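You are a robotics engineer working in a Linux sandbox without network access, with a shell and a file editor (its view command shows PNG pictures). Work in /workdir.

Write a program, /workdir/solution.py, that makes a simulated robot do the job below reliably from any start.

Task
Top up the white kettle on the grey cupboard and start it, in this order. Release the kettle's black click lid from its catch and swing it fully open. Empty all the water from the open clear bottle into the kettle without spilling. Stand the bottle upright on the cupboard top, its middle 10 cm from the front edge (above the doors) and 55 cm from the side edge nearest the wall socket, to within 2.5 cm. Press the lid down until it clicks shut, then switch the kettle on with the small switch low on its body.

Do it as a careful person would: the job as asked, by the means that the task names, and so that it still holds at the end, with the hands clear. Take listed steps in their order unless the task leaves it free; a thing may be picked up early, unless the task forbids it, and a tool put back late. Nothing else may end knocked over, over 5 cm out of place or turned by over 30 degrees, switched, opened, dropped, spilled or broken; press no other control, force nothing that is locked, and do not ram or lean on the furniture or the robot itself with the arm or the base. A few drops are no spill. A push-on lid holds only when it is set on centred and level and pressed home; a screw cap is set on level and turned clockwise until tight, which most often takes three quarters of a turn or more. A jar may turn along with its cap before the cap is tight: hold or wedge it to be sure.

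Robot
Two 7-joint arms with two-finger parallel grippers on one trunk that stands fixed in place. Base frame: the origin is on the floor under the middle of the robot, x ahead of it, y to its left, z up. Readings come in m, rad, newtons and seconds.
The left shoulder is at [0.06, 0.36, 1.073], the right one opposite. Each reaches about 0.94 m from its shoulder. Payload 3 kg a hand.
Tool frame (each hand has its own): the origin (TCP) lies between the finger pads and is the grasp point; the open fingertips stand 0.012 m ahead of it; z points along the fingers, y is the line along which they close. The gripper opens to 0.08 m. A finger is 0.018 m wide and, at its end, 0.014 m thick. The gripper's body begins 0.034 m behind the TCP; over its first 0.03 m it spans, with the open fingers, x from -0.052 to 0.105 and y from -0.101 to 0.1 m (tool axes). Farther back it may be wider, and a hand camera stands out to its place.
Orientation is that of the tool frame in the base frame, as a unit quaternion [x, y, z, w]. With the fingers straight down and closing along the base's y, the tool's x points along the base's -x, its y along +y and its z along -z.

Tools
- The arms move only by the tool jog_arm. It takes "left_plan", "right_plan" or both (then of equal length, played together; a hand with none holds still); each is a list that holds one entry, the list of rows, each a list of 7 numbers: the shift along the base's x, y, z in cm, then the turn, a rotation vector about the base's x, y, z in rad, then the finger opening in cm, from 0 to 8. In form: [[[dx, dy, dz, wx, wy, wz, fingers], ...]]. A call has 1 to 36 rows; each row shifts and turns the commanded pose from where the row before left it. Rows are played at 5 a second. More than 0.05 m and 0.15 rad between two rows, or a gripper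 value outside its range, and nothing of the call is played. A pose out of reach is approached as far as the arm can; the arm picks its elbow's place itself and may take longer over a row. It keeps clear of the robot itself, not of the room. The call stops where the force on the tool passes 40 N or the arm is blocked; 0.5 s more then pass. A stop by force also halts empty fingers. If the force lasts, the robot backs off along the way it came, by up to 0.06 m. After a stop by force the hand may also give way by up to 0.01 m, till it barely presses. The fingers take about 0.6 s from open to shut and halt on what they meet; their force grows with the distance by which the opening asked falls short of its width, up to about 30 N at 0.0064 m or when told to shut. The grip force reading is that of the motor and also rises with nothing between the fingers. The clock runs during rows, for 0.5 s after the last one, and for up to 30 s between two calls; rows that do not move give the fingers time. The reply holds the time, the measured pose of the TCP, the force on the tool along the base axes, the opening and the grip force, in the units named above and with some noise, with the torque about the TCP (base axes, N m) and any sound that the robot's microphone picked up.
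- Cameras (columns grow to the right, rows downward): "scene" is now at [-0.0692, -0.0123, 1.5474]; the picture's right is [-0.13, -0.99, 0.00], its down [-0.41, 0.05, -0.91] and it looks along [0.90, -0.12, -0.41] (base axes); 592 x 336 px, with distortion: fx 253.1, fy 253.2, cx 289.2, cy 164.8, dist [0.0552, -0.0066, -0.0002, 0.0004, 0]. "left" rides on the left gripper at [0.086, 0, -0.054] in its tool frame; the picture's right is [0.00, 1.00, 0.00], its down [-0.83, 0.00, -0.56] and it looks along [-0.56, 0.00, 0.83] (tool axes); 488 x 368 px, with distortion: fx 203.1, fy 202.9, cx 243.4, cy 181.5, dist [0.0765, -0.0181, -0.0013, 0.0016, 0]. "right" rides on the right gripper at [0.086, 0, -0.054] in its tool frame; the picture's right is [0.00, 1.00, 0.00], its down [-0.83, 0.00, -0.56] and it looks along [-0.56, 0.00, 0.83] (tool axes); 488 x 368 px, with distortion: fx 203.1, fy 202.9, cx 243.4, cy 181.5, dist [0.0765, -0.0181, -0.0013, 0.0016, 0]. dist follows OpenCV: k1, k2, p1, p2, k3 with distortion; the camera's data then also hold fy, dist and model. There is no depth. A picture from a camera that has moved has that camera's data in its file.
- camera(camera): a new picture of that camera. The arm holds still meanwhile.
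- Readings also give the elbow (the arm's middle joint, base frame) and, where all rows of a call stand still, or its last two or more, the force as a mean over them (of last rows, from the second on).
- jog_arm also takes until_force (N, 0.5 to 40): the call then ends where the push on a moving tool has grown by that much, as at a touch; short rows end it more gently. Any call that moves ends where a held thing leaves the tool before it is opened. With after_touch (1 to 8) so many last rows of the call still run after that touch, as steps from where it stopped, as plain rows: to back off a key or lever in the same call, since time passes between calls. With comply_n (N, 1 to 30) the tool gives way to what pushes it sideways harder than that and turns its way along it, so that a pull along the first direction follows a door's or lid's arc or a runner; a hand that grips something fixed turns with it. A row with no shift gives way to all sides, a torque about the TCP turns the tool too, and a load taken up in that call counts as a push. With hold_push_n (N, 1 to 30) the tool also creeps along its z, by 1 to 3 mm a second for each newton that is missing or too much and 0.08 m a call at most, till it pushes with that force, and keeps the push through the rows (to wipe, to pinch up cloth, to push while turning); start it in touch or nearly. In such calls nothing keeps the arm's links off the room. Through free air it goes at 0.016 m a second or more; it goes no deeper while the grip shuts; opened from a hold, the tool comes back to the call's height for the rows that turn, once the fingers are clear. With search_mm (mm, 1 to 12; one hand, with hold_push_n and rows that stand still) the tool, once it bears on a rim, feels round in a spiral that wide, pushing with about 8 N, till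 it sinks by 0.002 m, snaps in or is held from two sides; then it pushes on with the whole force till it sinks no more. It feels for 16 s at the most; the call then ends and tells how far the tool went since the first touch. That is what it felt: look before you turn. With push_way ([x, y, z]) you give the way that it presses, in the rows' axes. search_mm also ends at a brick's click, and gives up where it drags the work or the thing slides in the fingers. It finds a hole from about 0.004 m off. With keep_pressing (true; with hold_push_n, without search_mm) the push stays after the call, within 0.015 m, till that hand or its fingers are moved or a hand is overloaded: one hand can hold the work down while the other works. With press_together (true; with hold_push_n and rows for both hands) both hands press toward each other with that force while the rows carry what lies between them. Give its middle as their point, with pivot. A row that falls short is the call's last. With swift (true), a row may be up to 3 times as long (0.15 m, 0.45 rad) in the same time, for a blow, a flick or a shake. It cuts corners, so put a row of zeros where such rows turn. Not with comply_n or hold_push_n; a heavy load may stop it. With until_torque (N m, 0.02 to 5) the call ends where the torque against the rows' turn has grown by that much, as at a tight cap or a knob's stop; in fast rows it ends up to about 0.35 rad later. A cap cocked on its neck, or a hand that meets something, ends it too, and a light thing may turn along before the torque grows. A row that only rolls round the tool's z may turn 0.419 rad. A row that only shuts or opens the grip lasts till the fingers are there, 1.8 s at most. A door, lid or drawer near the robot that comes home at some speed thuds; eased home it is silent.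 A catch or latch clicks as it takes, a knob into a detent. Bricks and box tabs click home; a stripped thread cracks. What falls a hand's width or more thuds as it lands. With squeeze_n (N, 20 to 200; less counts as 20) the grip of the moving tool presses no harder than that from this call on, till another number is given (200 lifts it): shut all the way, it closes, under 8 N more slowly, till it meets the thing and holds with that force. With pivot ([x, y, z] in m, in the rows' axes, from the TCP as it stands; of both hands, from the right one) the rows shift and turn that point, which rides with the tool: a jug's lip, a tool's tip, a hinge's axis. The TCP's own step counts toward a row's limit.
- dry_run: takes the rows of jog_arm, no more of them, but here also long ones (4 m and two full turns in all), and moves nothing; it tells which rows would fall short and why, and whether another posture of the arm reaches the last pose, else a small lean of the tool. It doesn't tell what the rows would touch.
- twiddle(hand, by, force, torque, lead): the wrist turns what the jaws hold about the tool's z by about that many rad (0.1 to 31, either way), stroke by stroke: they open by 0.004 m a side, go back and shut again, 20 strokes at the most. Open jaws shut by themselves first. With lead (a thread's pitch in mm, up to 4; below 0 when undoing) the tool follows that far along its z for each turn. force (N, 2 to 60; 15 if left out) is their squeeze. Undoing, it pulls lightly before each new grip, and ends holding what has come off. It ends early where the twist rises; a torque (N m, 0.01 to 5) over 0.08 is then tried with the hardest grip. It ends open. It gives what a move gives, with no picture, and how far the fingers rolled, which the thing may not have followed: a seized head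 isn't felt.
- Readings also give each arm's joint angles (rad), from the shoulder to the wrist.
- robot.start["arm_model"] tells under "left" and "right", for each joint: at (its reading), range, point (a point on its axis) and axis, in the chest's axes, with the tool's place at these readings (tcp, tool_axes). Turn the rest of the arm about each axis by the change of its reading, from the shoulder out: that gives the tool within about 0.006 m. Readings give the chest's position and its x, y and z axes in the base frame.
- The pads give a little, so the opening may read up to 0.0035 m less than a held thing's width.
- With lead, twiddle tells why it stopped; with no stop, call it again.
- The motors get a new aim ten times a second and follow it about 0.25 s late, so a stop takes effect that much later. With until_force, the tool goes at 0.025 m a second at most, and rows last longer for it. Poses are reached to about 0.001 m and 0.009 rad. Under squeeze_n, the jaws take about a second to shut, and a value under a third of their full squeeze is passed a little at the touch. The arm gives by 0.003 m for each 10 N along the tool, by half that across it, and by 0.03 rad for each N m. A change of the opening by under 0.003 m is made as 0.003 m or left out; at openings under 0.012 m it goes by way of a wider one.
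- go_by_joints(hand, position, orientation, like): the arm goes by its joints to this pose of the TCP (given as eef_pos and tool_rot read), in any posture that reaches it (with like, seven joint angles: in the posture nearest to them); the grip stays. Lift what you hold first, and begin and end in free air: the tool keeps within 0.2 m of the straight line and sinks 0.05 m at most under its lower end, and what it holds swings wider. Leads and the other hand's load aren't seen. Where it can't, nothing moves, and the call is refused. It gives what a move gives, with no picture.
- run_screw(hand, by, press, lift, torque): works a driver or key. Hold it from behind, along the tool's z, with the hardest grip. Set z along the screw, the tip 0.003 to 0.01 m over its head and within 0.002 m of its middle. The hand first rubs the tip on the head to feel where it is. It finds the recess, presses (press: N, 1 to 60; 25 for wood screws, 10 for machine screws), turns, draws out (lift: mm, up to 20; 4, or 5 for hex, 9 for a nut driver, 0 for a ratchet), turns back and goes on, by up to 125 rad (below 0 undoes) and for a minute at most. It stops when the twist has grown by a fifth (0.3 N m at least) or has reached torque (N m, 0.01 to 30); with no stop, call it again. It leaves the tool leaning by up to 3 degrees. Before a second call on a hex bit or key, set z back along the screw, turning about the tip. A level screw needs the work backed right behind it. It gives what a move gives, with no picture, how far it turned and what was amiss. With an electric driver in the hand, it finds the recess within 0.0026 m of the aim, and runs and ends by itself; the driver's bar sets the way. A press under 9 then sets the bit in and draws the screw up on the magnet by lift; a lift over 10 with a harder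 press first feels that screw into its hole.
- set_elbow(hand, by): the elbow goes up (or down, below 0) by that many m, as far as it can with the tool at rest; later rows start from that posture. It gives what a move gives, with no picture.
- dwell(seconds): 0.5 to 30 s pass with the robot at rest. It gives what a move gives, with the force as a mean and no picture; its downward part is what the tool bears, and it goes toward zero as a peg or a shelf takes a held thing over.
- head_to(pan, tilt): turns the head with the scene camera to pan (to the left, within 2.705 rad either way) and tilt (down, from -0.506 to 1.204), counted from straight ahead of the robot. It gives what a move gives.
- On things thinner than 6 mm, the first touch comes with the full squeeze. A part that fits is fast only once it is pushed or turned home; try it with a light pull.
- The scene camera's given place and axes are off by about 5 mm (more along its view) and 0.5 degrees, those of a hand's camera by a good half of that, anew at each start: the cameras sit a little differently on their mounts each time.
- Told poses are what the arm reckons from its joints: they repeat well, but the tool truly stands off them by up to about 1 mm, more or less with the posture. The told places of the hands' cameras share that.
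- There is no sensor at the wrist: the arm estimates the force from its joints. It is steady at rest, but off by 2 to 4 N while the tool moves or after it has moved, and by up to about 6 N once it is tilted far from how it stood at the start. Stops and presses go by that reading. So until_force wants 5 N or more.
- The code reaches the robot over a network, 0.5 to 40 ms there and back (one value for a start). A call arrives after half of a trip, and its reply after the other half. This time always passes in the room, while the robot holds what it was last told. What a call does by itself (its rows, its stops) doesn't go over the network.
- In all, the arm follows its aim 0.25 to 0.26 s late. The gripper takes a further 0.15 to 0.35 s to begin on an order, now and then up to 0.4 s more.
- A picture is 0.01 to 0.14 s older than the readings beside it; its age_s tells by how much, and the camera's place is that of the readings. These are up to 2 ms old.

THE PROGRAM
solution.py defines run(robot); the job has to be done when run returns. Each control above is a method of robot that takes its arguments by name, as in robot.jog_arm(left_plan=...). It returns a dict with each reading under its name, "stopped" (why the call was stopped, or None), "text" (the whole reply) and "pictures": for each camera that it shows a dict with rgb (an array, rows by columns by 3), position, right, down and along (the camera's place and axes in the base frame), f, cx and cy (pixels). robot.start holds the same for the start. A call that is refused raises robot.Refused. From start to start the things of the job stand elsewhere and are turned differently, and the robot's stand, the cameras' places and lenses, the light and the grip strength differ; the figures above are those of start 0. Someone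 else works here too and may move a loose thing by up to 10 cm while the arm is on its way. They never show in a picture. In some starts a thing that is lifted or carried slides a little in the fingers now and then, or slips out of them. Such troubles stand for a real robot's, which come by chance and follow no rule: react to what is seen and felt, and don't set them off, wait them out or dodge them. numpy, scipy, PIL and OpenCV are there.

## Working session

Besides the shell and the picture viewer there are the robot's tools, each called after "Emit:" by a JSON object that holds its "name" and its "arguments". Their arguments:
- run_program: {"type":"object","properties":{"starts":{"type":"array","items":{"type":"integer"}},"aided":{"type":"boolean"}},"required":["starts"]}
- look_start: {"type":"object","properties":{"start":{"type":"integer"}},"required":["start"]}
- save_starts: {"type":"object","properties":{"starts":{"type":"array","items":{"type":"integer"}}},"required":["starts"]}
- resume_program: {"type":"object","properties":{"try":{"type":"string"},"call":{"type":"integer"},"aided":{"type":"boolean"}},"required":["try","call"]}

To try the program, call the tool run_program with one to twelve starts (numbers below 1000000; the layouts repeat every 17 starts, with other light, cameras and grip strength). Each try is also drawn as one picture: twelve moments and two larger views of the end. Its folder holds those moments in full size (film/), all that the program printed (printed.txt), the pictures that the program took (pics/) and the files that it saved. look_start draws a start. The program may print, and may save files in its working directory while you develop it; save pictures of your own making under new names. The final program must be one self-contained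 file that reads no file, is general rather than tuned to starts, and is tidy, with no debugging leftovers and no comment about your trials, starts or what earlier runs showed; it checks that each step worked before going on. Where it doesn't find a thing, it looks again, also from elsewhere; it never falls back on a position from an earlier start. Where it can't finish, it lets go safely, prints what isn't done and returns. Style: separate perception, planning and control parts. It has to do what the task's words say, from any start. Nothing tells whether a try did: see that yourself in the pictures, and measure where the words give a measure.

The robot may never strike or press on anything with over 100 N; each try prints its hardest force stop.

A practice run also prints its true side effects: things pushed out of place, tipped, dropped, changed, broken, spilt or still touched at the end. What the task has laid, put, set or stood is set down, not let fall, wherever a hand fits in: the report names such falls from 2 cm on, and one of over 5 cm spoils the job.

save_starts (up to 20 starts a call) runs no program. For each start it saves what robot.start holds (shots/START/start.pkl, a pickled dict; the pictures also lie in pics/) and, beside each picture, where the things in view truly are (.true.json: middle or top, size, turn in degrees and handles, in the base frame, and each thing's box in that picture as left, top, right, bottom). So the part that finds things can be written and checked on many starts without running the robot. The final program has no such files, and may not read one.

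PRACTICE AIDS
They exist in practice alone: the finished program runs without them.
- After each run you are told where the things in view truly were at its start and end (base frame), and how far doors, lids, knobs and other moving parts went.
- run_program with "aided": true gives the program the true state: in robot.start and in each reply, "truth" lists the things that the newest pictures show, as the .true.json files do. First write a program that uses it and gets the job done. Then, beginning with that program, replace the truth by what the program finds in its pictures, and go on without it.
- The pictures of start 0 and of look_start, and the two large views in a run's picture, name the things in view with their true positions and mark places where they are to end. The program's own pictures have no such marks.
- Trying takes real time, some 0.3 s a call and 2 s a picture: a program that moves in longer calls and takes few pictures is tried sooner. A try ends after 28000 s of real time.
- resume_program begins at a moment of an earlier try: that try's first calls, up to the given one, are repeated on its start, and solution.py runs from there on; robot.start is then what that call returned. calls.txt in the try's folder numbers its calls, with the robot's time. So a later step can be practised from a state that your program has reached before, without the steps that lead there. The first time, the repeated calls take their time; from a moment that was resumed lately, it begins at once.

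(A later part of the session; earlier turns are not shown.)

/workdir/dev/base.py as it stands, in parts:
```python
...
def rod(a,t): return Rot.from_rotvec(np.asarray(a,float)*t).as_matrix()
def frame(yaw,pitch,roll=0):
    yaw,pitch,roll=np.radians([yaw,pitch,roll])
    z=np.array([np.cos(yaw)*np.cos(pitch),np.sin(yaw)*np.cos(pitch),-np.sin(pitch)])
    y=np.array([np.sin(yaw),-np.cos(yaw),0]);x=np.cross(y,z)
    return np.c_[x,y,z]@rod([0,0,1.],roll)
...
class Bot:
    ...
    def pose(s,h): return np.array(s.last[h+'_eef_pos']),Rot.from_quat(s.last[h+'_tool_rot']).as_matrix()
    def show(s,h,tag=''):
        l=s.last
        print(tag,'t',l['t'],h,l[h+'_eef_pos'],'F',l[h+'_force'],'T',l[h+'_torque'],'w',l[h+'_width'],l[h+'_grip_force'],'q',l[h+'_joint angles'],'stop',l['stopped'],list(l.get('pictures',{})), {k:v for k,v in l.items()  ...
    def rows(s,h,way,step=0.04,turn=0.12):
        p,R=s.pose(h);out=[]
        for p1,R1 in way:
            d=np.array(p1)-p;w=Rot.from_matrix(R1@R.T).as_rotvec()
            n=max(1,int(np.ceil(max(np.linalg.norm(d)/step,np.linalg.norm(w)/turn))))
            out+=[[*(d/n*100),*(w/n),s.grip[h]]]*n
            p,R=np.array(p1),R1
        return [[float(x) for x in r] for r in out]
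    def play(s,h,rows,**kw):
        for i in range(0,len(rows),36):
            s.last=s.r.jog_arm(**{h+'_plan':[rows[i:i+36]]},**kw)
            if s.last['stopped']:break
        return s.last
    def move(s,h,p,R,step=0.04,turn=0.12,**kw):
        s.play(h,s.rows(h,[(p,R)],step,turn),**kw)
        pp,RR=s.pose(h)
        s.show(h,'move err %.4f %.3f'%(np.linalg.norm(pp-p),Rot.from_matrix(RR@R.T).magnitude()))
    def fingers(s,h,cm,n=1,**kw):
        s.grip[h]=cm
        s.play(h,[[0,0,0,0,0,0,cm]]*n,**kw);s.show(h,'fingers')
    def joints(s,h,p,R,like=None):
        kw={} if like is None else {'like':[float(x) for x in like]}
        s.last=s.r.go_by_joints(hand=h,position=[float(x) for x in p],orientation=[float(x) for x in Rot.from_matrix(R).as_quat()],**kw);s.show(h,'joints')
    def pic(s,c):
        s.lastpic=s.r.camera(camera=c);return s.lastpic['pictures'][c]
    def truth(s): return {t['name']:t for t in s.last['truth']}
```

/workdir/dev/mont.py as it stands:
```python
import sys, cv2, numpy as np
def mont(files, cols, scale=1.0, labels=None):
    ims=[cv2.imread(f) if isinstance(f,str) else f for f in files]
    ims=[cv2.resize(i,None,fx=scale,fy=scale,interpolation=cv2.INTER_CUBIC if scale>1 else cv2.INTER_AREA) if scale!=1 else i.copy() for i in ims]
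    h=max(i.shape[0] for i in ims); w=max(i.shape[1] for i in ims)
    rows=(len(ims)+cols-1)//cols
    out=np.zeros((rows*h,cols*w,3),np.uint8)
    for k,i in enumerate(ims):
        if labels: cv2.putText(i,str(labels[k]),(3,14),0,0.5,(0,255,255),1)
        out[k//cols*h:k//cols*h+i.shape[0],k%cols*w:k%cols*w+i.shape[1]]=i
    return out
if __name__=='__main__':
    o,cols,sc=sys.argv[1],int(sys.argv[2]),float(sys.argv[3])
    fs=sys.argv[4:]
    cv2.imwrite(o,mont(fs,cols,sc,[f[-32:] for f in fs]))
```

View /tmp/a.png

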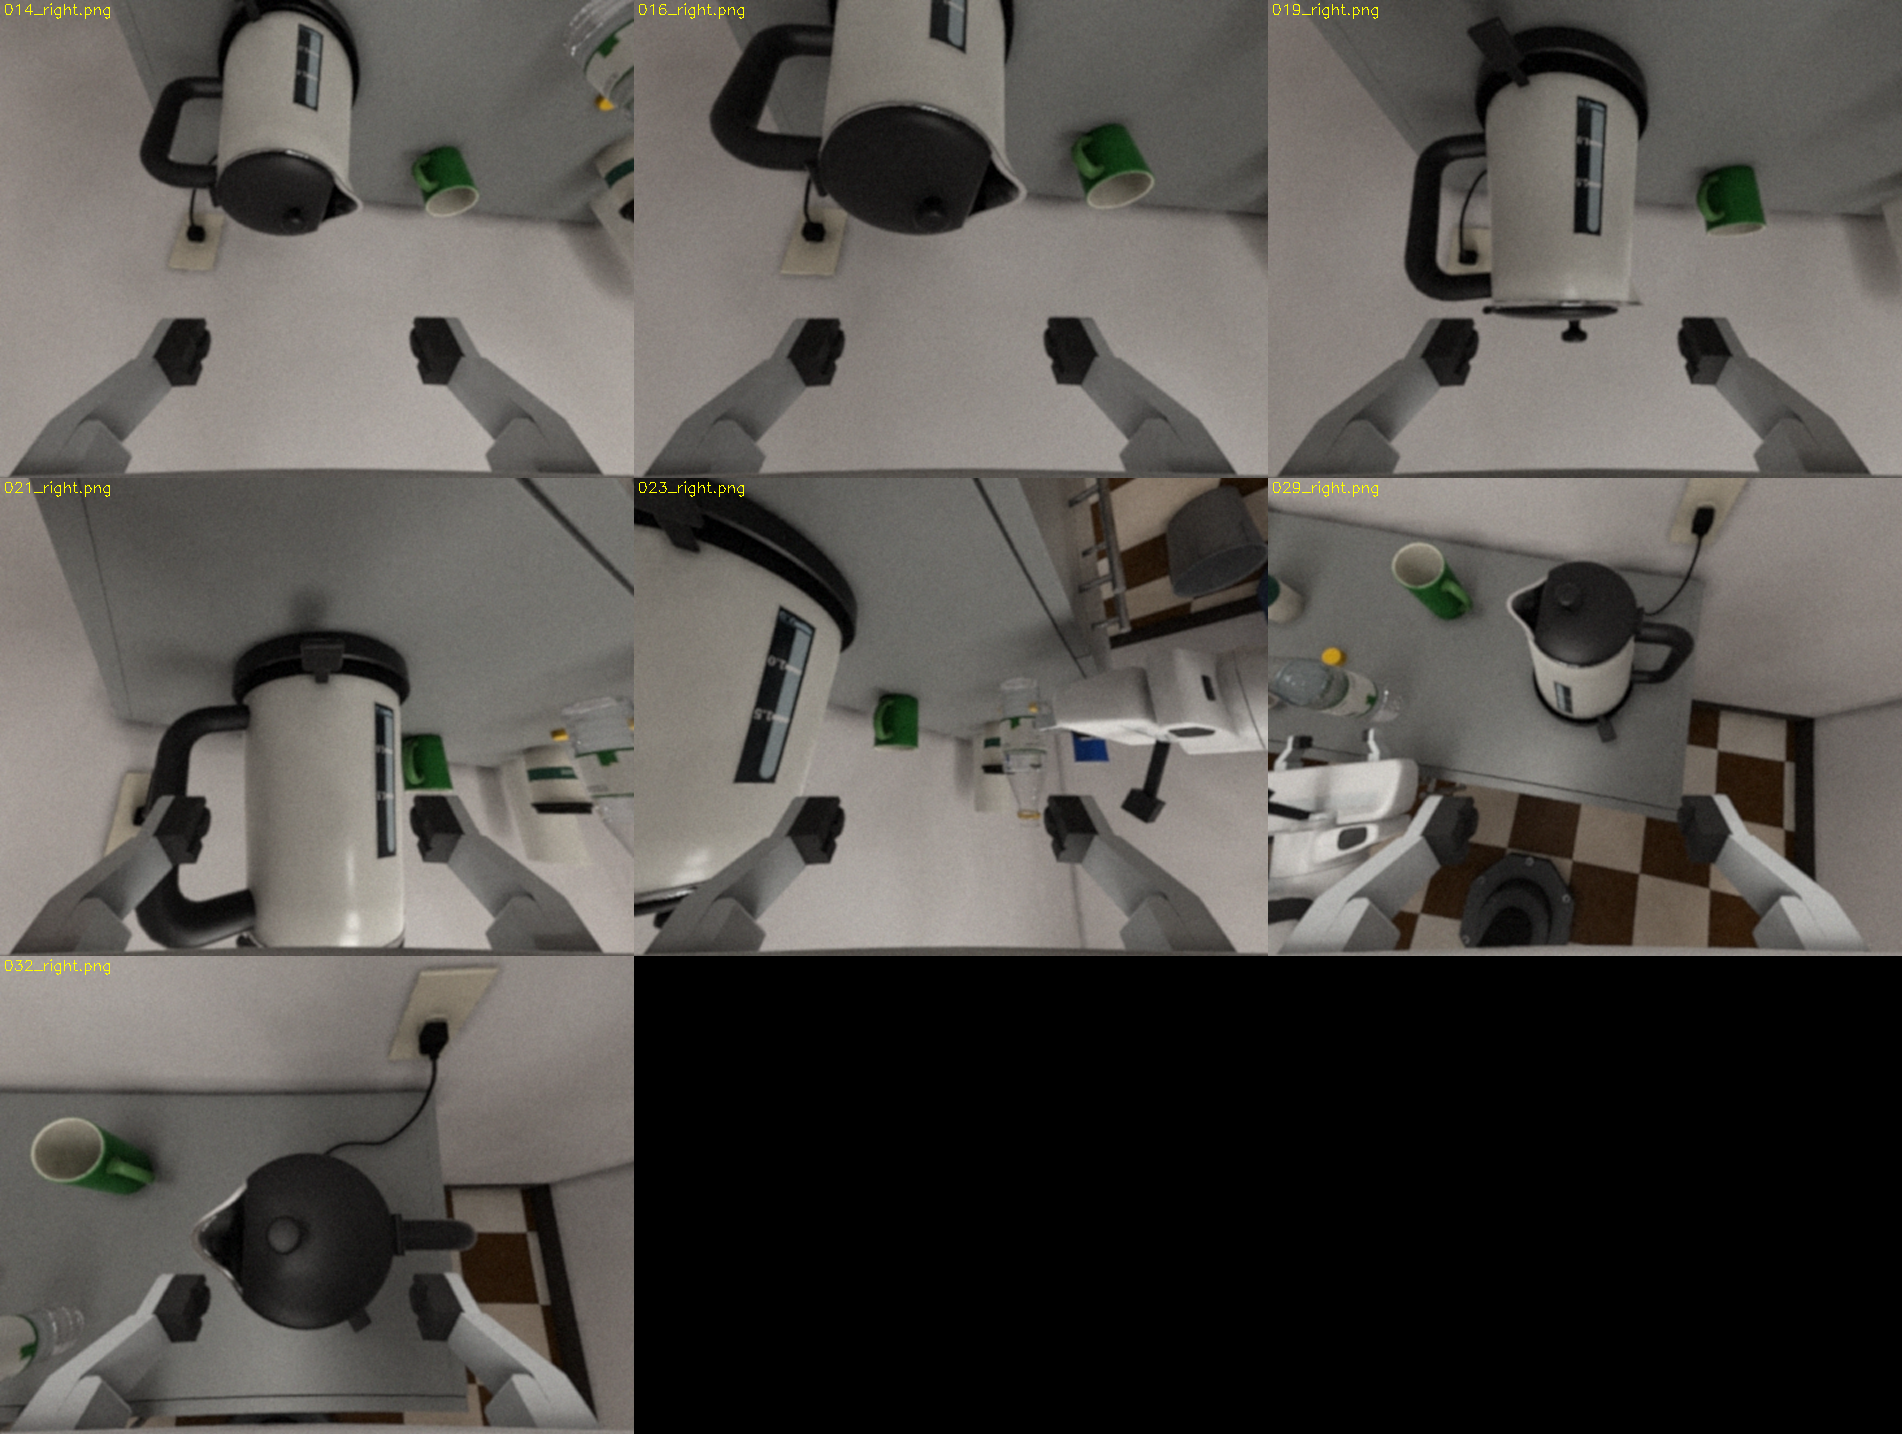

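View /tmp/b.png

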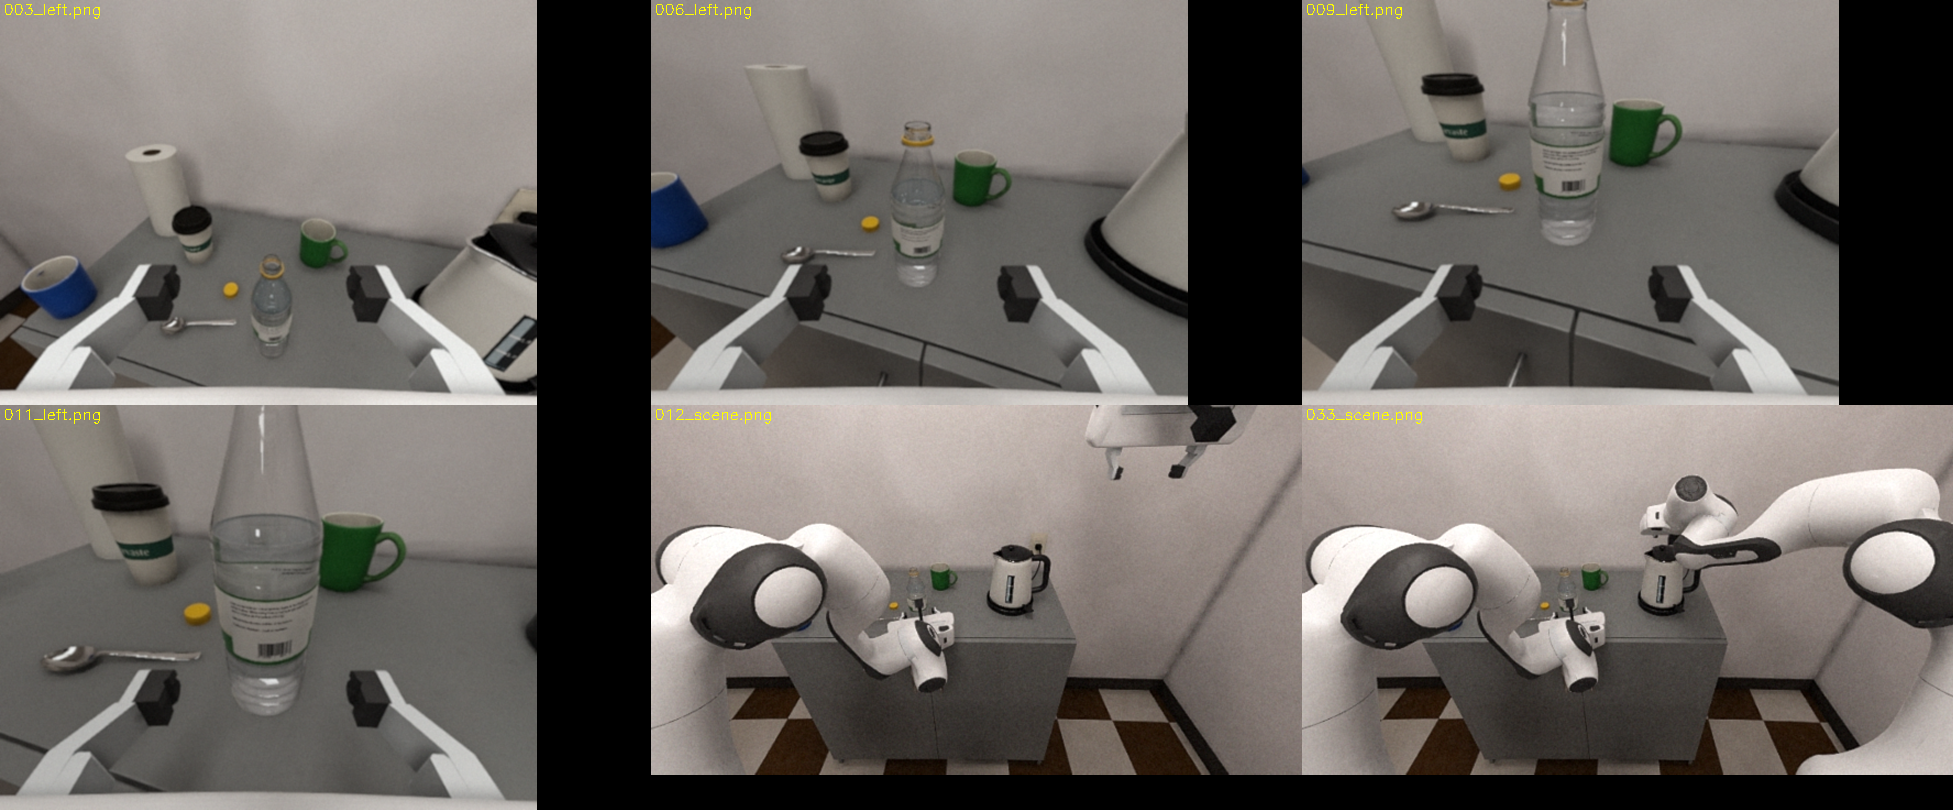

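View /workdir/runs/004_start0/film.png

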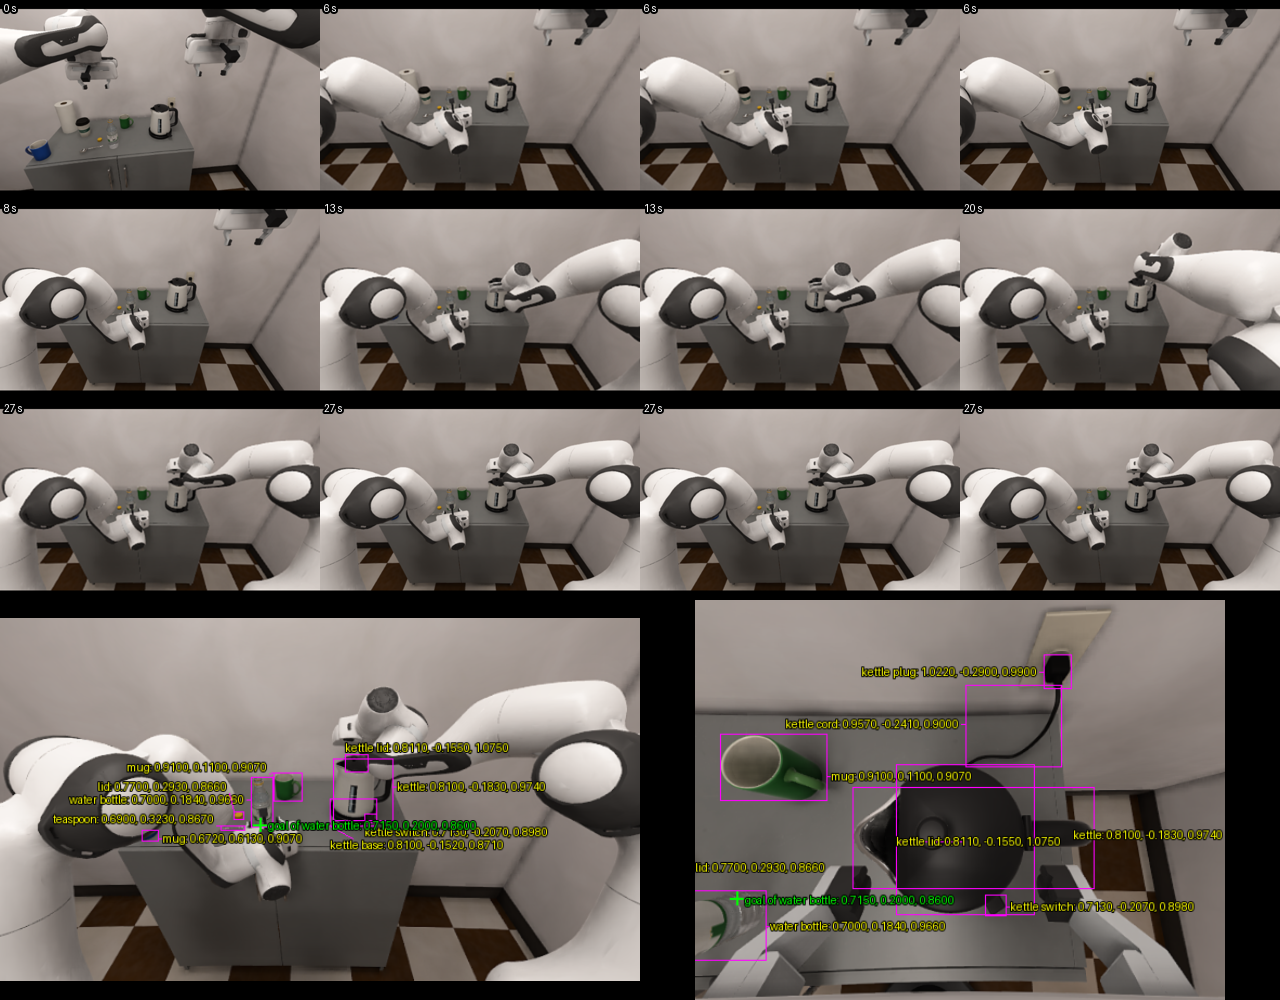

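```bash
cd /workdir; cat > dev/vis.py <<'E'
import json,cv2,numpy as np
np.set_printoptions(precision=4,suppress=True,linewidth=200)
def load(f):
    f=f.replace('.png','')
    d=json.load(open(f+'.json'));d={k:(np.array(v) if isinstance(v,list) else v) for k,v in d.items()}
    d['rgb']=cv2.imread(f+'.png')[:,:,::-1].copy();return d
def proj(p,X):
    X=np.asarray(X,float)-p['position'];z=X@p['along'];x=X@p['right']/z;y=X@p['down']/z
    k1,k2,p1,p2,k3=p['dist'];r=x*x+y*y;s=1+k1*r+k2*r*r+k3*r**3
    u=p['f']*(x*s+2*p1*x*y+p2*(r+2*x*x))+p['cx'];v=p['fy']*(y*s+p1*(r+2*y*y)+2*p2*x*y)+p['cy']
    bad=(z<=0.005)|(r>3.2)
    return np.stack([np.where(bad,-1e4,u),np.where(bad,-1e4,v)],-1)
def ortho(p,o,a,b,na,nb,res,grid=0.01,lab=None):
    """plane picture: columns along a, rows along b"""
    A,Bv=np.meshgrid(np.arange(na)*res,np.arange(nb)*res)
    X=np.array(o)+A[...,None]*np.array(a)+Bv[...,None]*np.array(b)
    uv=proj(p,X).astype(np.float32)
    im=cv2.remap(p['rgb'][:,:,::-1],uv[...,0],uv[...,1],cv2.INTER_CUBIC)
    im=(255*(im/255.)**0.65).astype(np.uint8)
    if grid:
        ov=im.copy()
        for d,n,hor in((a,na,0),(b,nb,1)):
            d=np.array(d,float);k=np.argmax(abs(d));sg=np.sign(d[k]);c0=np.dot(o,d)
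            for g in np.arange(np.ceil(c0/grid),(c0+n*res)/grid):
                i=int(round((g*grid-c0)/res));big=int(g)%5==0
                col=(0,0,255) if big else (255,255,0)
                cv2.line(ov,(0,i) if hor else (i,0),(na,i) if hor else (i,nb),col,1)
                if big: cv2.putText(im,'%.2f'%(g*grid*sg),(2,i-2) if hor else (i+2,12),0,0.45,(0,255,255),1);cv2.putText(ov,'%.2f'%(g*grid*sg),(2,i-2) if hor else (i+2,12),0,0.45,(0,255,255),1)
        im=cv2.addWeighted(im,0.75,ov,0.25,0)
    return im
E
cat > /tmp/t.py <<'E'
import sys; sys.path.insert(0,'/workdir/dev')
from vis import *; from mont import mont
d='/workdir/runs/004_start0/pics/'
a=ortho(load(d+'032_right'),[0.90,-0.05,1.075],[0,-1,0],[-1,0,0],620,450,0.0004)
b=ortho(load(d+'029_right'),[0.80,-0.1,0.86],[0,-1,0],[-1,0,0],620,450,0.0005)
c=ortho(load(d+'019_right'),[0.81,-0.05,1.12],[0,-1,0],[0,0,-1],620,650,0.0004)
e=ortho(load(d+'009_left'),[0.70,0.25,1.1],[0.26,-0.966,0],[0,0,-1],340,650,0.0004)
f=ortho(load(d+'006_left'),[0.70,0.25,1.1],[0.26,-0.966,0],[0,0,-1],280,650,0.0004)
cv2.imwrite('/tmp/a.png',np.vstack([np.hstack([a,b]),np.hstack([c,e,f])]))
E
python3 /tmp/t.py
```

```text
(no output)
```

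View /tmp/a.png

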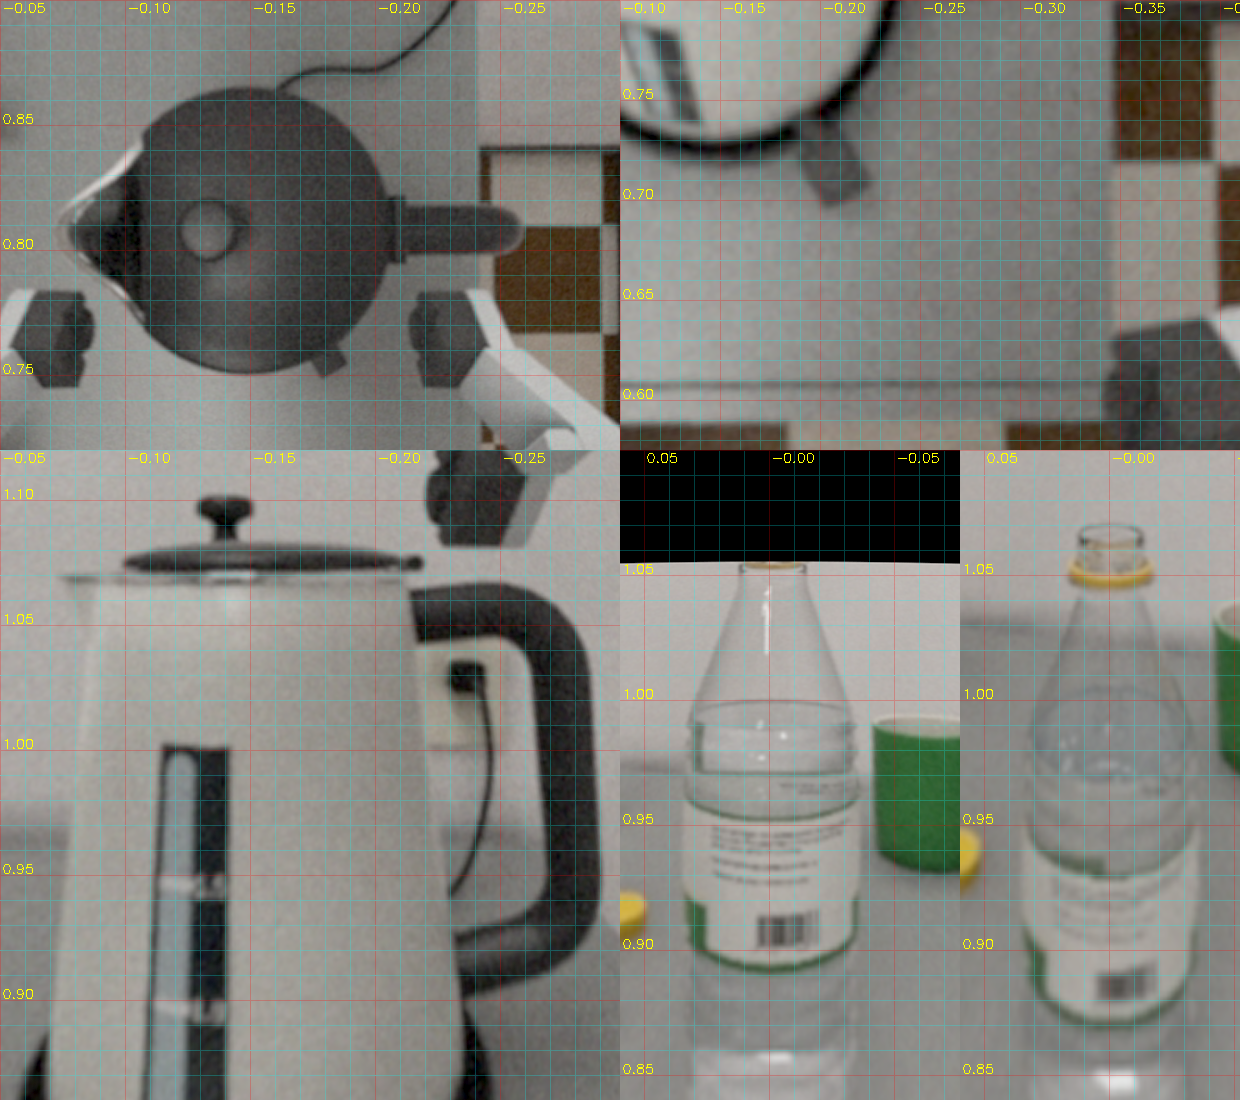

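```bash
cd /workdir; cat > dev/e2.py <<'E'
def run(robot):
    b=Bot(robot);T=b.truth()
    H=np.array(T['kettle lid']['pivot']);N=np.array(T['kettle lid']['handles'][0]);ax=np.array([1.,0,0])
    b.last=robot.head_to(pan=-0.1,tilt=0.5)
    b.move('left',N+[-0.16,0.27,0.12],frame(-35,55,180))
    R=frame(0,55,180);G=N+[0,0,0.0]
    b.grip['right']=5
    b.move('right',G-0.06*R[:,2],R);b.pic('right')
    b.move('right',G,R,step=0.02);b.pic('right');b.pic('left')
    b.fingers('right',0)
    b.last=robot.dwell(seconds=0.5);b.show('right')
    a=0
    for da in [2,2,2,2,4,8,10,10]:
        a+=da;Q=rod(ax,np.radians(a))
        b.move('right',H+Q@(G-H),Q@R,step=0.01,turn=0.05)
        print(a,[l for l in b.last['text'].split('\n') if not l.startswith(('left_','right_','chest','head','t:'))])
        if a in(8,40):b.pic('left');print([t['now'] for t in b.lastpic['truth'] if t['name']=='kettle lid'],[t['centre'] for t in b.lastpic['truth'] if t['name']=='kettle'])
    b.pic('right')
    b.fingers('right',5);b.last=robot.dwell(seconds=2);print(b.last['text'])
    b.pic('left');print([t['now'] for t in b.lastpic['truth'] if t['name']=='kettle lid'])
    p,R=b.pose('right');b.move('right',p-0.08*R[:,2],R)
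    b.pic('left');print([t['now'] for t in b.lastpic['truth'] if t['name']=='kettle lid'])
    b.pic('right')
E
cat dev/base.py dev/e2.py > solution.py
```

```text
(no output)
```

Emit:
{"name": "run_program", "arguments": {"starts": [0], "aided": true}}

```text
start 0: the program ran to its end; ended at 24 s after 26 calls; force stops 0; side effects: none; picture: runs/005_start0/film.png
truly, at the start (base frame, m): kettle lid middle [0.811, -0.155, 1.075], turned to -0.0 degrees (shut 0.0, open 82.0); water bottle middle [0.7, 0.184, 0.966], turned 176.0 degrees; kettle middle [0.81, -0.183, 0.974], turned -90.0 degrees; drinks cupboard top top [0.827, 0.15, 0.86], turned -90.0 degrees; kettle switch middle [0.713, -0.207, 0.898], turned to 0.0 degrees (shut 0.0, open 14.0)
truly, at the end (base frame, m): kettle lid middle [0.81, -0.157, 1.075], turned to -0.0 degrees (shut 0.0, open 82.0); water bottle middle [0.7, 0.184, 0.966], turned 176.0 degrees; kettle middle [0.81, -0.185, 0.974], turned -90.0 degrees; drinks cupboard top top [0.827, 0.15, 0.86], turned -90.0 degrees; kettle switch middle [0.713, -0.208, 0.898], turned to 0.0 degrees (shut 0.0, open 14.0); kettle base middle [0.81, -0.152, 0.871], turned -90.0 degrees; kettle plug middle [1.022, -0.29, 0.99], turned -90.0 degrees; kettle cord middle [0.957, -0.241, 0.9]; lid middle [0.77, 0.293, 0.866], turned 90.0 degrees; mug middle [0.91, 0.11, 0.907], turned -110.0 degrees; teaspoon middle [0.69, 0.323, 0.867], turned 110.0 degrees; cup lid middle [0.85, 0.413, 0.979], turned -90.0 degrees
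truly, parts that move: kettle lid turns from 0 (shut) to 82 (open) degrees: -0 at the start, -0 to 39.1 on the way, -0 at the end; kettle switch turns from 0 (shut) to 14 (open) degrees: 0 at the start, 0 to 0 on the way, 0 at the end
 0.003 t 13.2 right [0.8104, -0.1422, 1.1087] F [-1.5, 4.1, 1.2] T [-0.13, -0.27, -0.03] w 0.023 30.0 q [0.066, 0.452, 0.253, 1.588, -0.307, 0.506, 0.531] stop None [] {}
8 ["right joints allow a turn about the tool's z of: [2.094, -4.538]"]
[7.7] [[0.81, -0.184, 0.974]]
move err 0.0007 0.003 t 14.1 right [0.8099, -0.146, 1.1134] F [-0.5, 5.4, 3.6] T [-0.22, -0.23, -0.08] w 0.023 30.1 q [0.019, 0.443, 0.297, 1.609, -0.23, 0.473, 0.489] stop None [] {}
12 ["right joints allow a turn about the tool's z of: [2.269, -4.538]"]
move err 0.0003 0.003 t 15.4 right [0.8103, -0.1514, 1.1223] F [-2.0, 4.5, 2.9] T [0.02, -0.25, -0.15] w 0.023 30.3 q [-0.098, 0.44, 0.415, 1.639, -0.054, 0.417, 0.374] stop None [] {}
20 ["right joints allow a turn about the tool's z of: [2.094, -4.538]"]
move err 0.0007 0.004 t 16.8 right [0.8095, -0.1603, 1.132] F [-1.3, 5.6, 1.5] T [0.04, -0.35, -0.27] w 0.0227 29.7 q [-0.258, 0.449, 0.586, 1.672, 0.168, 0.361, 0.22] stop None [] {}
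30 ["right joints allow a turn about the tool's z of: [2.094, -4.538]"]
move err 0.0006 0.006 t 18.1 right [0.8094, -0.1714, 1.1408] F [0.1, 5.1, 2.7] T [0.26, -0.33, -0.04] w 0.023 30.1 q [-0.436, 0.483, 0.78, 1.689, 0.384, 0.34, 0.059] stop None [] {}
40 ["right joints allow a turn about the tool's z of: [2.269, -4.538]"]
[39.1] [[0.81, -0.185, 0.974]]
fingers t 20.1 right [0.81, -0.1709, 1.1408] F [-2.2, 1.4, -2.8] T [0.29, -0.29, -0.28] w 0.0499 0.1 q [-0.433, 0.485, 0.778, 1.686, 0.384, 0.342, 0.065] stop None [] {}
t: 22.6
left_eef_pos: [0.6497, 0.1312, 1.2179]
left_tool_rot: [0.285, 0.91, -0.09, 0.287]
left_force: [-1.4, 0.1, 1.4]
left_mean force: [-1.46, -0.02, 1.44]
left_torque: [-0.06, -0.06, -0.02]
left_width: 0.08
left_grip_force: 0.0
left_joint angles: [0.33, -0.084, 0.019, 2.002, 0.25, 0.642, -0.414]
left_elbow: [0.1121, 0.3401, 1.3949]
right_eef_pos: [0.81, -0.1709, 1.1408]
right_tool_rot: [0.103, 0.896, 0.329, 0.28]
right_force: [-2.3, 1.5, -2.7]
right_mean force: [-2.25, 1.38, -2.76]
right_torque: [0.29, -0.29, -0.29]
right_width: 0.0499
right_grip_force: 0.0
right_joint angles: [-0.433, 0.485, 0.778, 1.686, 0.384, 0.342, 0.065]
right_elbow: [0.2649, -0.3911, 1.325]
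chest position: [0.0, 0.0, 1.073]
chest axes: [[1.0, 0.0, 0.0], [0.0, 1.0, 0.0], [0.0, 0.0, 1.0]]
head pan, tilt: [-0.099, 0.501]
[-0.0]
move err 0.0042 0.006 t 23.7 right [0.764, -0.2161, 1.1877] F [-2.3, 1.7, -2.4] T [0.27, -0.2, -0.49] w 0.0499 0.0 q [-0.688, 0.271, 0.932, 1.829, 0.597, 0.449, -0.073] stop None [] {}
[-0.0]
```

```bash
cd /workdir; cut -c1-200 runs/005_start0/printed.txt | head -16; cd runs/005_start0/pics; python3 /workdir/dev/mont.py /tmp/a.png 4 1 $(ls *right.png | tail -n +2) $(ls *left.png | tail -n +2| head -4)
```

```text
move err 0.0003 0.004 t 3.2 left [0.65, 0.1308, 1.2182] F [-0.6, 0.3, 1.5] T [-0.09, 0.13, -0.03] w 0.08 0.1 q [0.33, -0.084, 0.019, 2.002, 0.25, 0.642, -0.414] stop None [] {}
move err 0.0007 0.006 t 6.3 right [0.7749, -0.139, 1.1473] F [-2.3, 1.0, -0.6] T [0.01, -0.22, -0.1] w 0.0499 0.1 q [0.138, 0.325, 0.206, 1.646, -0.419, 0.63, 0.59] stop None [] {}
move err 0.0002 0.006 t 7.7 right [0.8099, -0.1389, 1.0978] F [-1.6, -0.6, -1.4] T [0.06, -0.23, 0.05] w 0.0499 0.0 q [0.15, 0.469, 0.178, 1.559, -0.454, 0.567, 0.599] stop None [] {}
fingers t 9.3 right [0.8101, -0.1378, 1.0987] F [-0.2, 2.1, 1.8] T [-0.15, -0.2, -0.14] w 0.023 30.0 q [0.159, 0.471, 0.173, 1.553, -0.464, 0.576, 0.604] stop None [] {}
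 t 10.3 right [0.8101, -0.1378, 1.0987] F [-0.7, 1.8, 2.0] T [-0.17, -0.22, -0.05] w 0.023 30.0 q [0.159, 0.471, 0.173, 1.553, -0.464, 0.576, 0.602] stop None [] {}
move err 0.0009 0.006 t 11.1 right [0.8102, -0.1392, 1.1012] F [-0.2, 3.7, 1.9] T [-0.13, -0.13, 0.0] w 0.023 30.4 q [0.134, 0.464, 0.194, 1.564, -0.422, 0.555, 0.585] stop None [] {}
2 ["right joints allow a turn about the tool's z of: [2.094, -4.538]"]
move err 0.0010 0.004 t 11.8 right [0.8099, -0.1405, 1.1041] F [0.1, 3.8, 2.5] T [-0.23, -0.07, 0.06] w 0.023 29.7 q [0.11, 0.459, 0.215, 1.576, -0.382, 0.534, 0.565] stop None [] {}
4 ["right joints allow a turn about the tool's z of: [2.094, -4.538]"]
move err 0.0005 0.003 t 12.5 right [0.8097, -0.1421, 1.106] F [-1.1, 3.7, 2.2] T [-0.2, -0.27, 0.0] w 0.023 30.7 q [0.091, 0.454, 0.23, 1.585, -0.351, 0.518, 0.552] stop None [] {}
6 ["right joints allow a turn about the tool's z of: [2.094, -4.538]"]
move err 0.0010 0.003 t 13.2 right [0.8104, -0.1422, 1.1087] F [-1.5, 4.1, 1.2] T [-0.13, -0.27, -0.03] w 0.023 30.0 q [0.066, 0.452, 0.253, 1.588, -0.307, 0.506, 0.531] stop None [] {}
8 ["right joints allow a turn about the tool's z of: [2.094, -4.538]"]
[7.7] [[0.81, -0.184, 0.974]]
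move err 0.0007 0.003 t 14.1 right [0.8099, -0.146, 1.1134] F [-0.5, 5.4, 3.6] T [-0.22, -0.23, -0.08] w 0.023 30.1 q [0.019, 0.443, 0.297, 1.609, -0.23, 0.473, 0.489] stop None [] {}
12 ["right joints allow a turn about the tool's z of: [2.269, -4.538]"]
```

View /tmp/a.png

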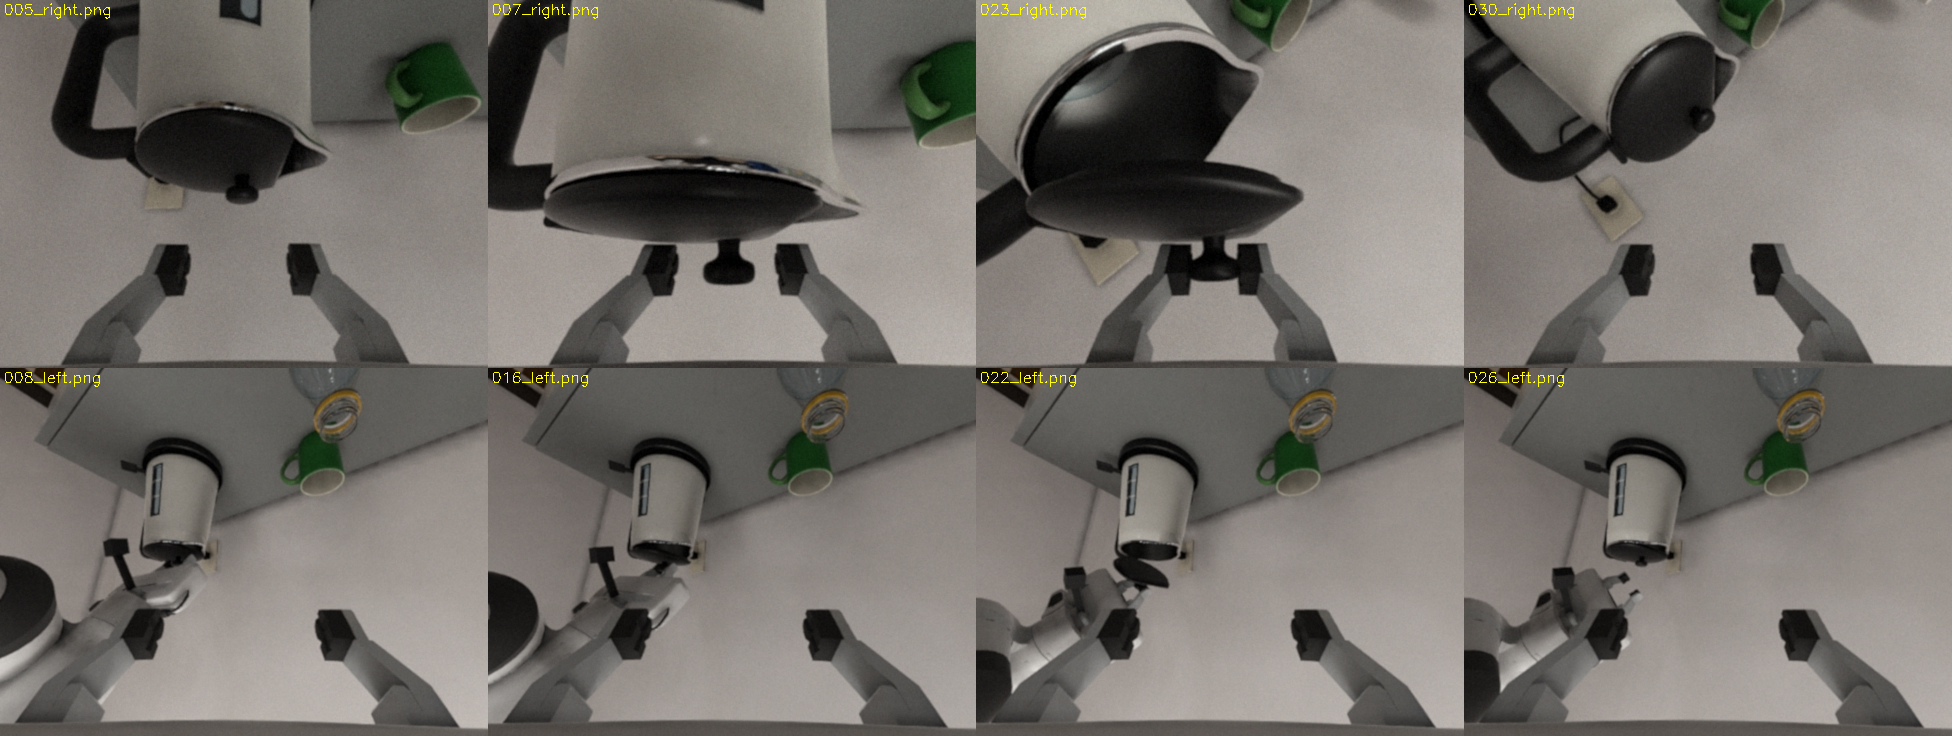

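```bash
cd /workdir; python3 - <<'E'
s=open('dev/base.py').read()
a=s.index("        print(tag,'t'");b=s.index("    def rows")
s=s[:a]+"""        ex=[x for x in l['text'].split('\\n') if not x.startswith(('left_','right_','chest','head','t:','left joints','right joints'))]
        print(tag,'t',l['t'],h[0],l[h+'_eef_pos'],'F',l[h+'_force'],'T',l[h+'_torque'],'w',l[h+'_width'],l[h+'_grip_force'],'q',np.round(l[h+'_joint angles'],2).tolist(),l['stopped'] or '',ex or '',{k:v for k,v in l.items() if 'sound' in k} or '')
    def tr(s,*names):
        print('   TRUE',[{k:v for k,v in t.items() if k in('name','centre','now','tilt') or k not in('size','yaw','foot_top_z','box','handles','moves','axis','pivot','shut_open')} for t in s.lastpic['truth'] if t['name'] in names])
"""+s[b:]
open('dev/base.py','w').write(s)
E
cat > dev/e2.py <<'E'
def run(robot):
    b=Bot(robot);T=b.truth()
    H=np.array(T['kettle lid']['pivot']);N=np.array(T['kettle lid']['handles'][0]);ax=np.array([1.,0,0])
    B=np.array(T['water bottle']['centre'])
    b.last=robot.head_to(pan=-0.1,tilt=0.5)
    b.move('left',N+[-0.16,0.27,0.12],frame(-35,55,180))
    R=frame(-20,52,180);G=N+[0,0,0.002]
    b.grip['right']=5
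    b.move('right',G-0.06*R[:,2],R)
    b.move('right',G,R,step=0.02)
    b.fingers('right',0)
    a=0
    for a1 in [10,40,60,70,76,80,82]:
        way=[(H+rod(ax,t)@(G-H),rod(ax,t)@R) for t in np.radians(np.linspace(a,a1,max(1,(a1-a)//4)+1)[1:])];a=a1
        b.play('right',b.rows('right',way,0.01,0.1));b.show('right',str(a))
    b.pic('left');b.tr('kettle lid','kettle')
    b.pic('right')
    b.fingers('right',5);b.last=robot.dwell(seconds=2);b.show('right')
    p,R=b.pose('right');b.move('right',p-0.08*R[:,2],R)
    b.pic('left');b.tr('kettle lid','kettle')
    b.pic('right')
    b.move('right',N+[-0.2,-0.08,0.1],frame(25,60,180));b.pic('right')
    R=frame(15,0,0)
    b.move('left',[B[0]-0.14,B[1]+0.05,1.25],frame(0,55,180))
    b.joints('left',[B[0]-0.14,B[1]-0.03,1.22],R,like=[1.193,0.626,-0.864,2.097,-2.61,0.836,0.126])
    G=np.r_[B[:2],0.86+0.08]
    b.move('left',G-0.12*R[:,2],R)
    b.move('left',G-0.001*R[:,2],R,step=0.02);b.pic('left')
    b.last=robot.dwell(seconds=0.5);b.show('left')
    b.fingers('left',0);b.pic('left')
    b.move('left',G+[0,0,0.03],R,step=0.01)
    b.last=robot.dwell(seconds=0.5);b.show('left');b.pic('left');b.tr('water bottle')
E
cat dev/base.py dev/e2.py > solution.py
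```

```text
(no output)
```

Emit:
{"name": "run_program", "arguments": {"starts": [0], "aided": true}}

```text
start 0: the program ran to its end; ended at 39 s after 32 calls; force stops 0; side effects: water is still touched; picture: runs/006_start0/film.png
truly, at the start (base frame, m): kettle lid middle [0.811, -0.155, 1.075], turned to -0.0 degrees (shut 0.0, open 82.0); water bottle middle [0.7, 0.184, 0.966], turned 176.0 degrees; kettle middle [0.81, -0.183, 0.974], turned -90.0 degrees; drinks cupboard top top [0.827, 0.15, 0.86], turned -90.0 degrees; kettle switch middle [0.713, -0.207, 0.898], turned to 0.0 degrees (shut 0.0, open 14.0)
truly, at the end (base frame, m): kettle lid middle [0.81, -0.208, 1.132], turned to 82.0 degrees (shut 0.0, open 82.0); water bottle middle [0.701, 0.184, 0.997], turned 176.0 degrees; kettle middle [0.81, -0.186, 0.974], turned -90.0 degrees; drinks cupboard top top [0.827, 0.15, 0.86], turned -90.0 degrees; kettle switch middle [0.713, -0.209, 0.898], turned to 0.0 degrees (shut 0.0, open 14.0); teaspoon middle [0.69, 0.323, 0.867], turned 110.0 degrees; mug middle [0.91, 0.11, 0.907], turned -110.0 degrees; cup lid middle [0.85, 0.413, 0.979], turned -90.0 degrees; white paper cup middle [0.85, 0.413, 0.918], turned -90.0 degrees; kettle base middle [0.81, -0.152, 0.871], turned -90.0 degrees; mug middle [0.672, 0.613, 0.907], turned 90.0 degrees; kitchen roll middle [0.94, 0.55, 0.975], turned 90.0 degrees
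truly, parts that move: kettle lid turns from 0 (shut) to 82 (open) degrees: -0 at the start, -0 to 82 on the way, 82 at the end; kettle switch turns from 0 (shut) to 14 (open) degrees: 0 at the start, 0 to 0 on the way, 0 at the end
27 30.2 q [-0.87, 0.75, 1.27, 1.75, 0.5, 0.27, 0.33]   
80 t 16.1 r [0.8097, -0.2243, 1.1537] F [-2.9, 3.4, -15.2] T [0.43, -0.3, -0.33] w 0.0227 30.5 q [-0.91, 0.8, 1.32, 1.75, 0.52, 0.27, 0.3]   
82 t 16.8 r [0.8102, -0.2302, 1.1531] F [-3.0, 3.6, -17.0] T [0.36, -0.31, -0.37] w 0.0227 30.3 q [-0.93, 0.85, 1.35, 1.75, 0.54, 0.27, 0.27]   
   TRUE [{'name': 'kettle lid', 'centre': [0.811, -0.209, 1.134], 'now': 82.0}, {'name': 'kettle', 'centre': [0.81, -0.189, 0.975], 'tilt': 1}]
fingers t 17.9 r [0.8098, -0.231, 1.1551] F [-2.6, 1.1, -3.9] T [0.6, -0.17, -0.27] w 0.0499 0.0 q [-0.93, 0.84, 1.35, 1.75, 0.54, 0.27, 0.27]   
 t 20.5 r [0.8098, -0.2309, 1.1548] F [-2.6, 1.2, -3.9] T [0.59, -0.17, -0.27] w 0.0499 0.1 q [-0.93, 0.84, 1.35, 1.75, 0.54, 0.27, 0.27]   
move err 0.0004 0.005 t 21.4 r [0.7637, -0.2909, 1.1796] F [-3.1, 1.2, -3.6] T [0.54, -0.28, -0.34] w 0.0499 0.0 q [-1.23, 0.78, 1.51, 1.92, 0.58, 0.34, 0.25]   
   TRUE [{'name': 'kettle lid', 'centre': [0.81, -0.208, 1.132], 'now': 82.0}, {'name': 'kettle', 'centre': [0.81, -0.186, 0.974], 'tilt': 0}]
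move err 0.0015 0.008 t 24.8 r [0.6092, -0.22, 1.1988] F [-0.6, 0.1, -1.5] T [0.02, -0.1, -0.06] w 0.0499 0.0 q [-1.95, 0.4, 2.27, 2.18, -0.35, 0.73, 0.06]   
move err 0.0008 0.007 t 26.6 l [0.5606, 0.2345, 1.2497] F [0.5, 2.3, 3.1] T [-0.3, 0.21, -0.18] w 0.08 0.0 q [0.1, -0.46, 0.15, 2.3, -0.12, 0.71, 0.32]   
joints t 29.8 l [0.5602, 0.1538, 1.2203] F [0.4, 2.2, 3.5] T [-0.23, 0.47, -0.23] w 0.08 0.0 q [0.44, -0.35, 0.15, 2.45, -1.96, 0.93, -0.9]   
move err 0.0002 0.001 t 31.9 l [0.5839, 0.1529, 0.9399] F [0.6, 2.5, 4.7] T [-0.28, 0.45, -0.23] w 0.08 0.1 q [0.44, 0.31, 0.2, 2.45, -2.23, 1.38, -0.33]   
move err 0.0011 0.002 t 33.6 l [0.6992, 0.1847, 0.9395] F [0.7, 1.5, 4.3] T [-0.37, 0.39, -0.2] w 0.08 0.1 q [0.34, 0.47, 0.1, 2.17, -2.4, 1.21, -0.37]   
 t 34.6 l [0.699, 0.1843, 0.9398] F [0.8, 1.7, 4.3] T [-0.36, 0.39, -0.24] w 0.08 0.1 q [0.34, 0.47, 0.1, 2.17, -2.4, 1.21, -0.37]   
fingers t 36.2 l [0.6991, 0.1842, 0.9399] F [0.8, 1.6, 4.4] T [-0.36, 0.4, -0.25] w 0.0621 30.1 q [0.34, 0.47, 0.1, 2.17, -2.4, 1.21, -0.37]   
move err 0.0009 0.001 t 37.6 l [0.7, 0.1832, 0.9704] F [1.2, 1.5, 0.0] T [-0.27, 0.36, -0.22] w 0.0621 30.2 q [0.34, 0.4, 0.1, 2.18, -2.38, 1.17, -0.41]   
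 t 38.6 l [0.6999, 0.1832, 0.9701] F [1.2, 1.7, -0.1] T [-0.27, 0.37, -0.24] w 0.0621 29.9 q [0.34, 0.4, 0.1, 2.18, -2.38, 1.17, -0.41]   
   TRUE [{'name': 'water bottle', 'centre': [0.701, 0.184, 0.997], 'tilt': 0}]
```

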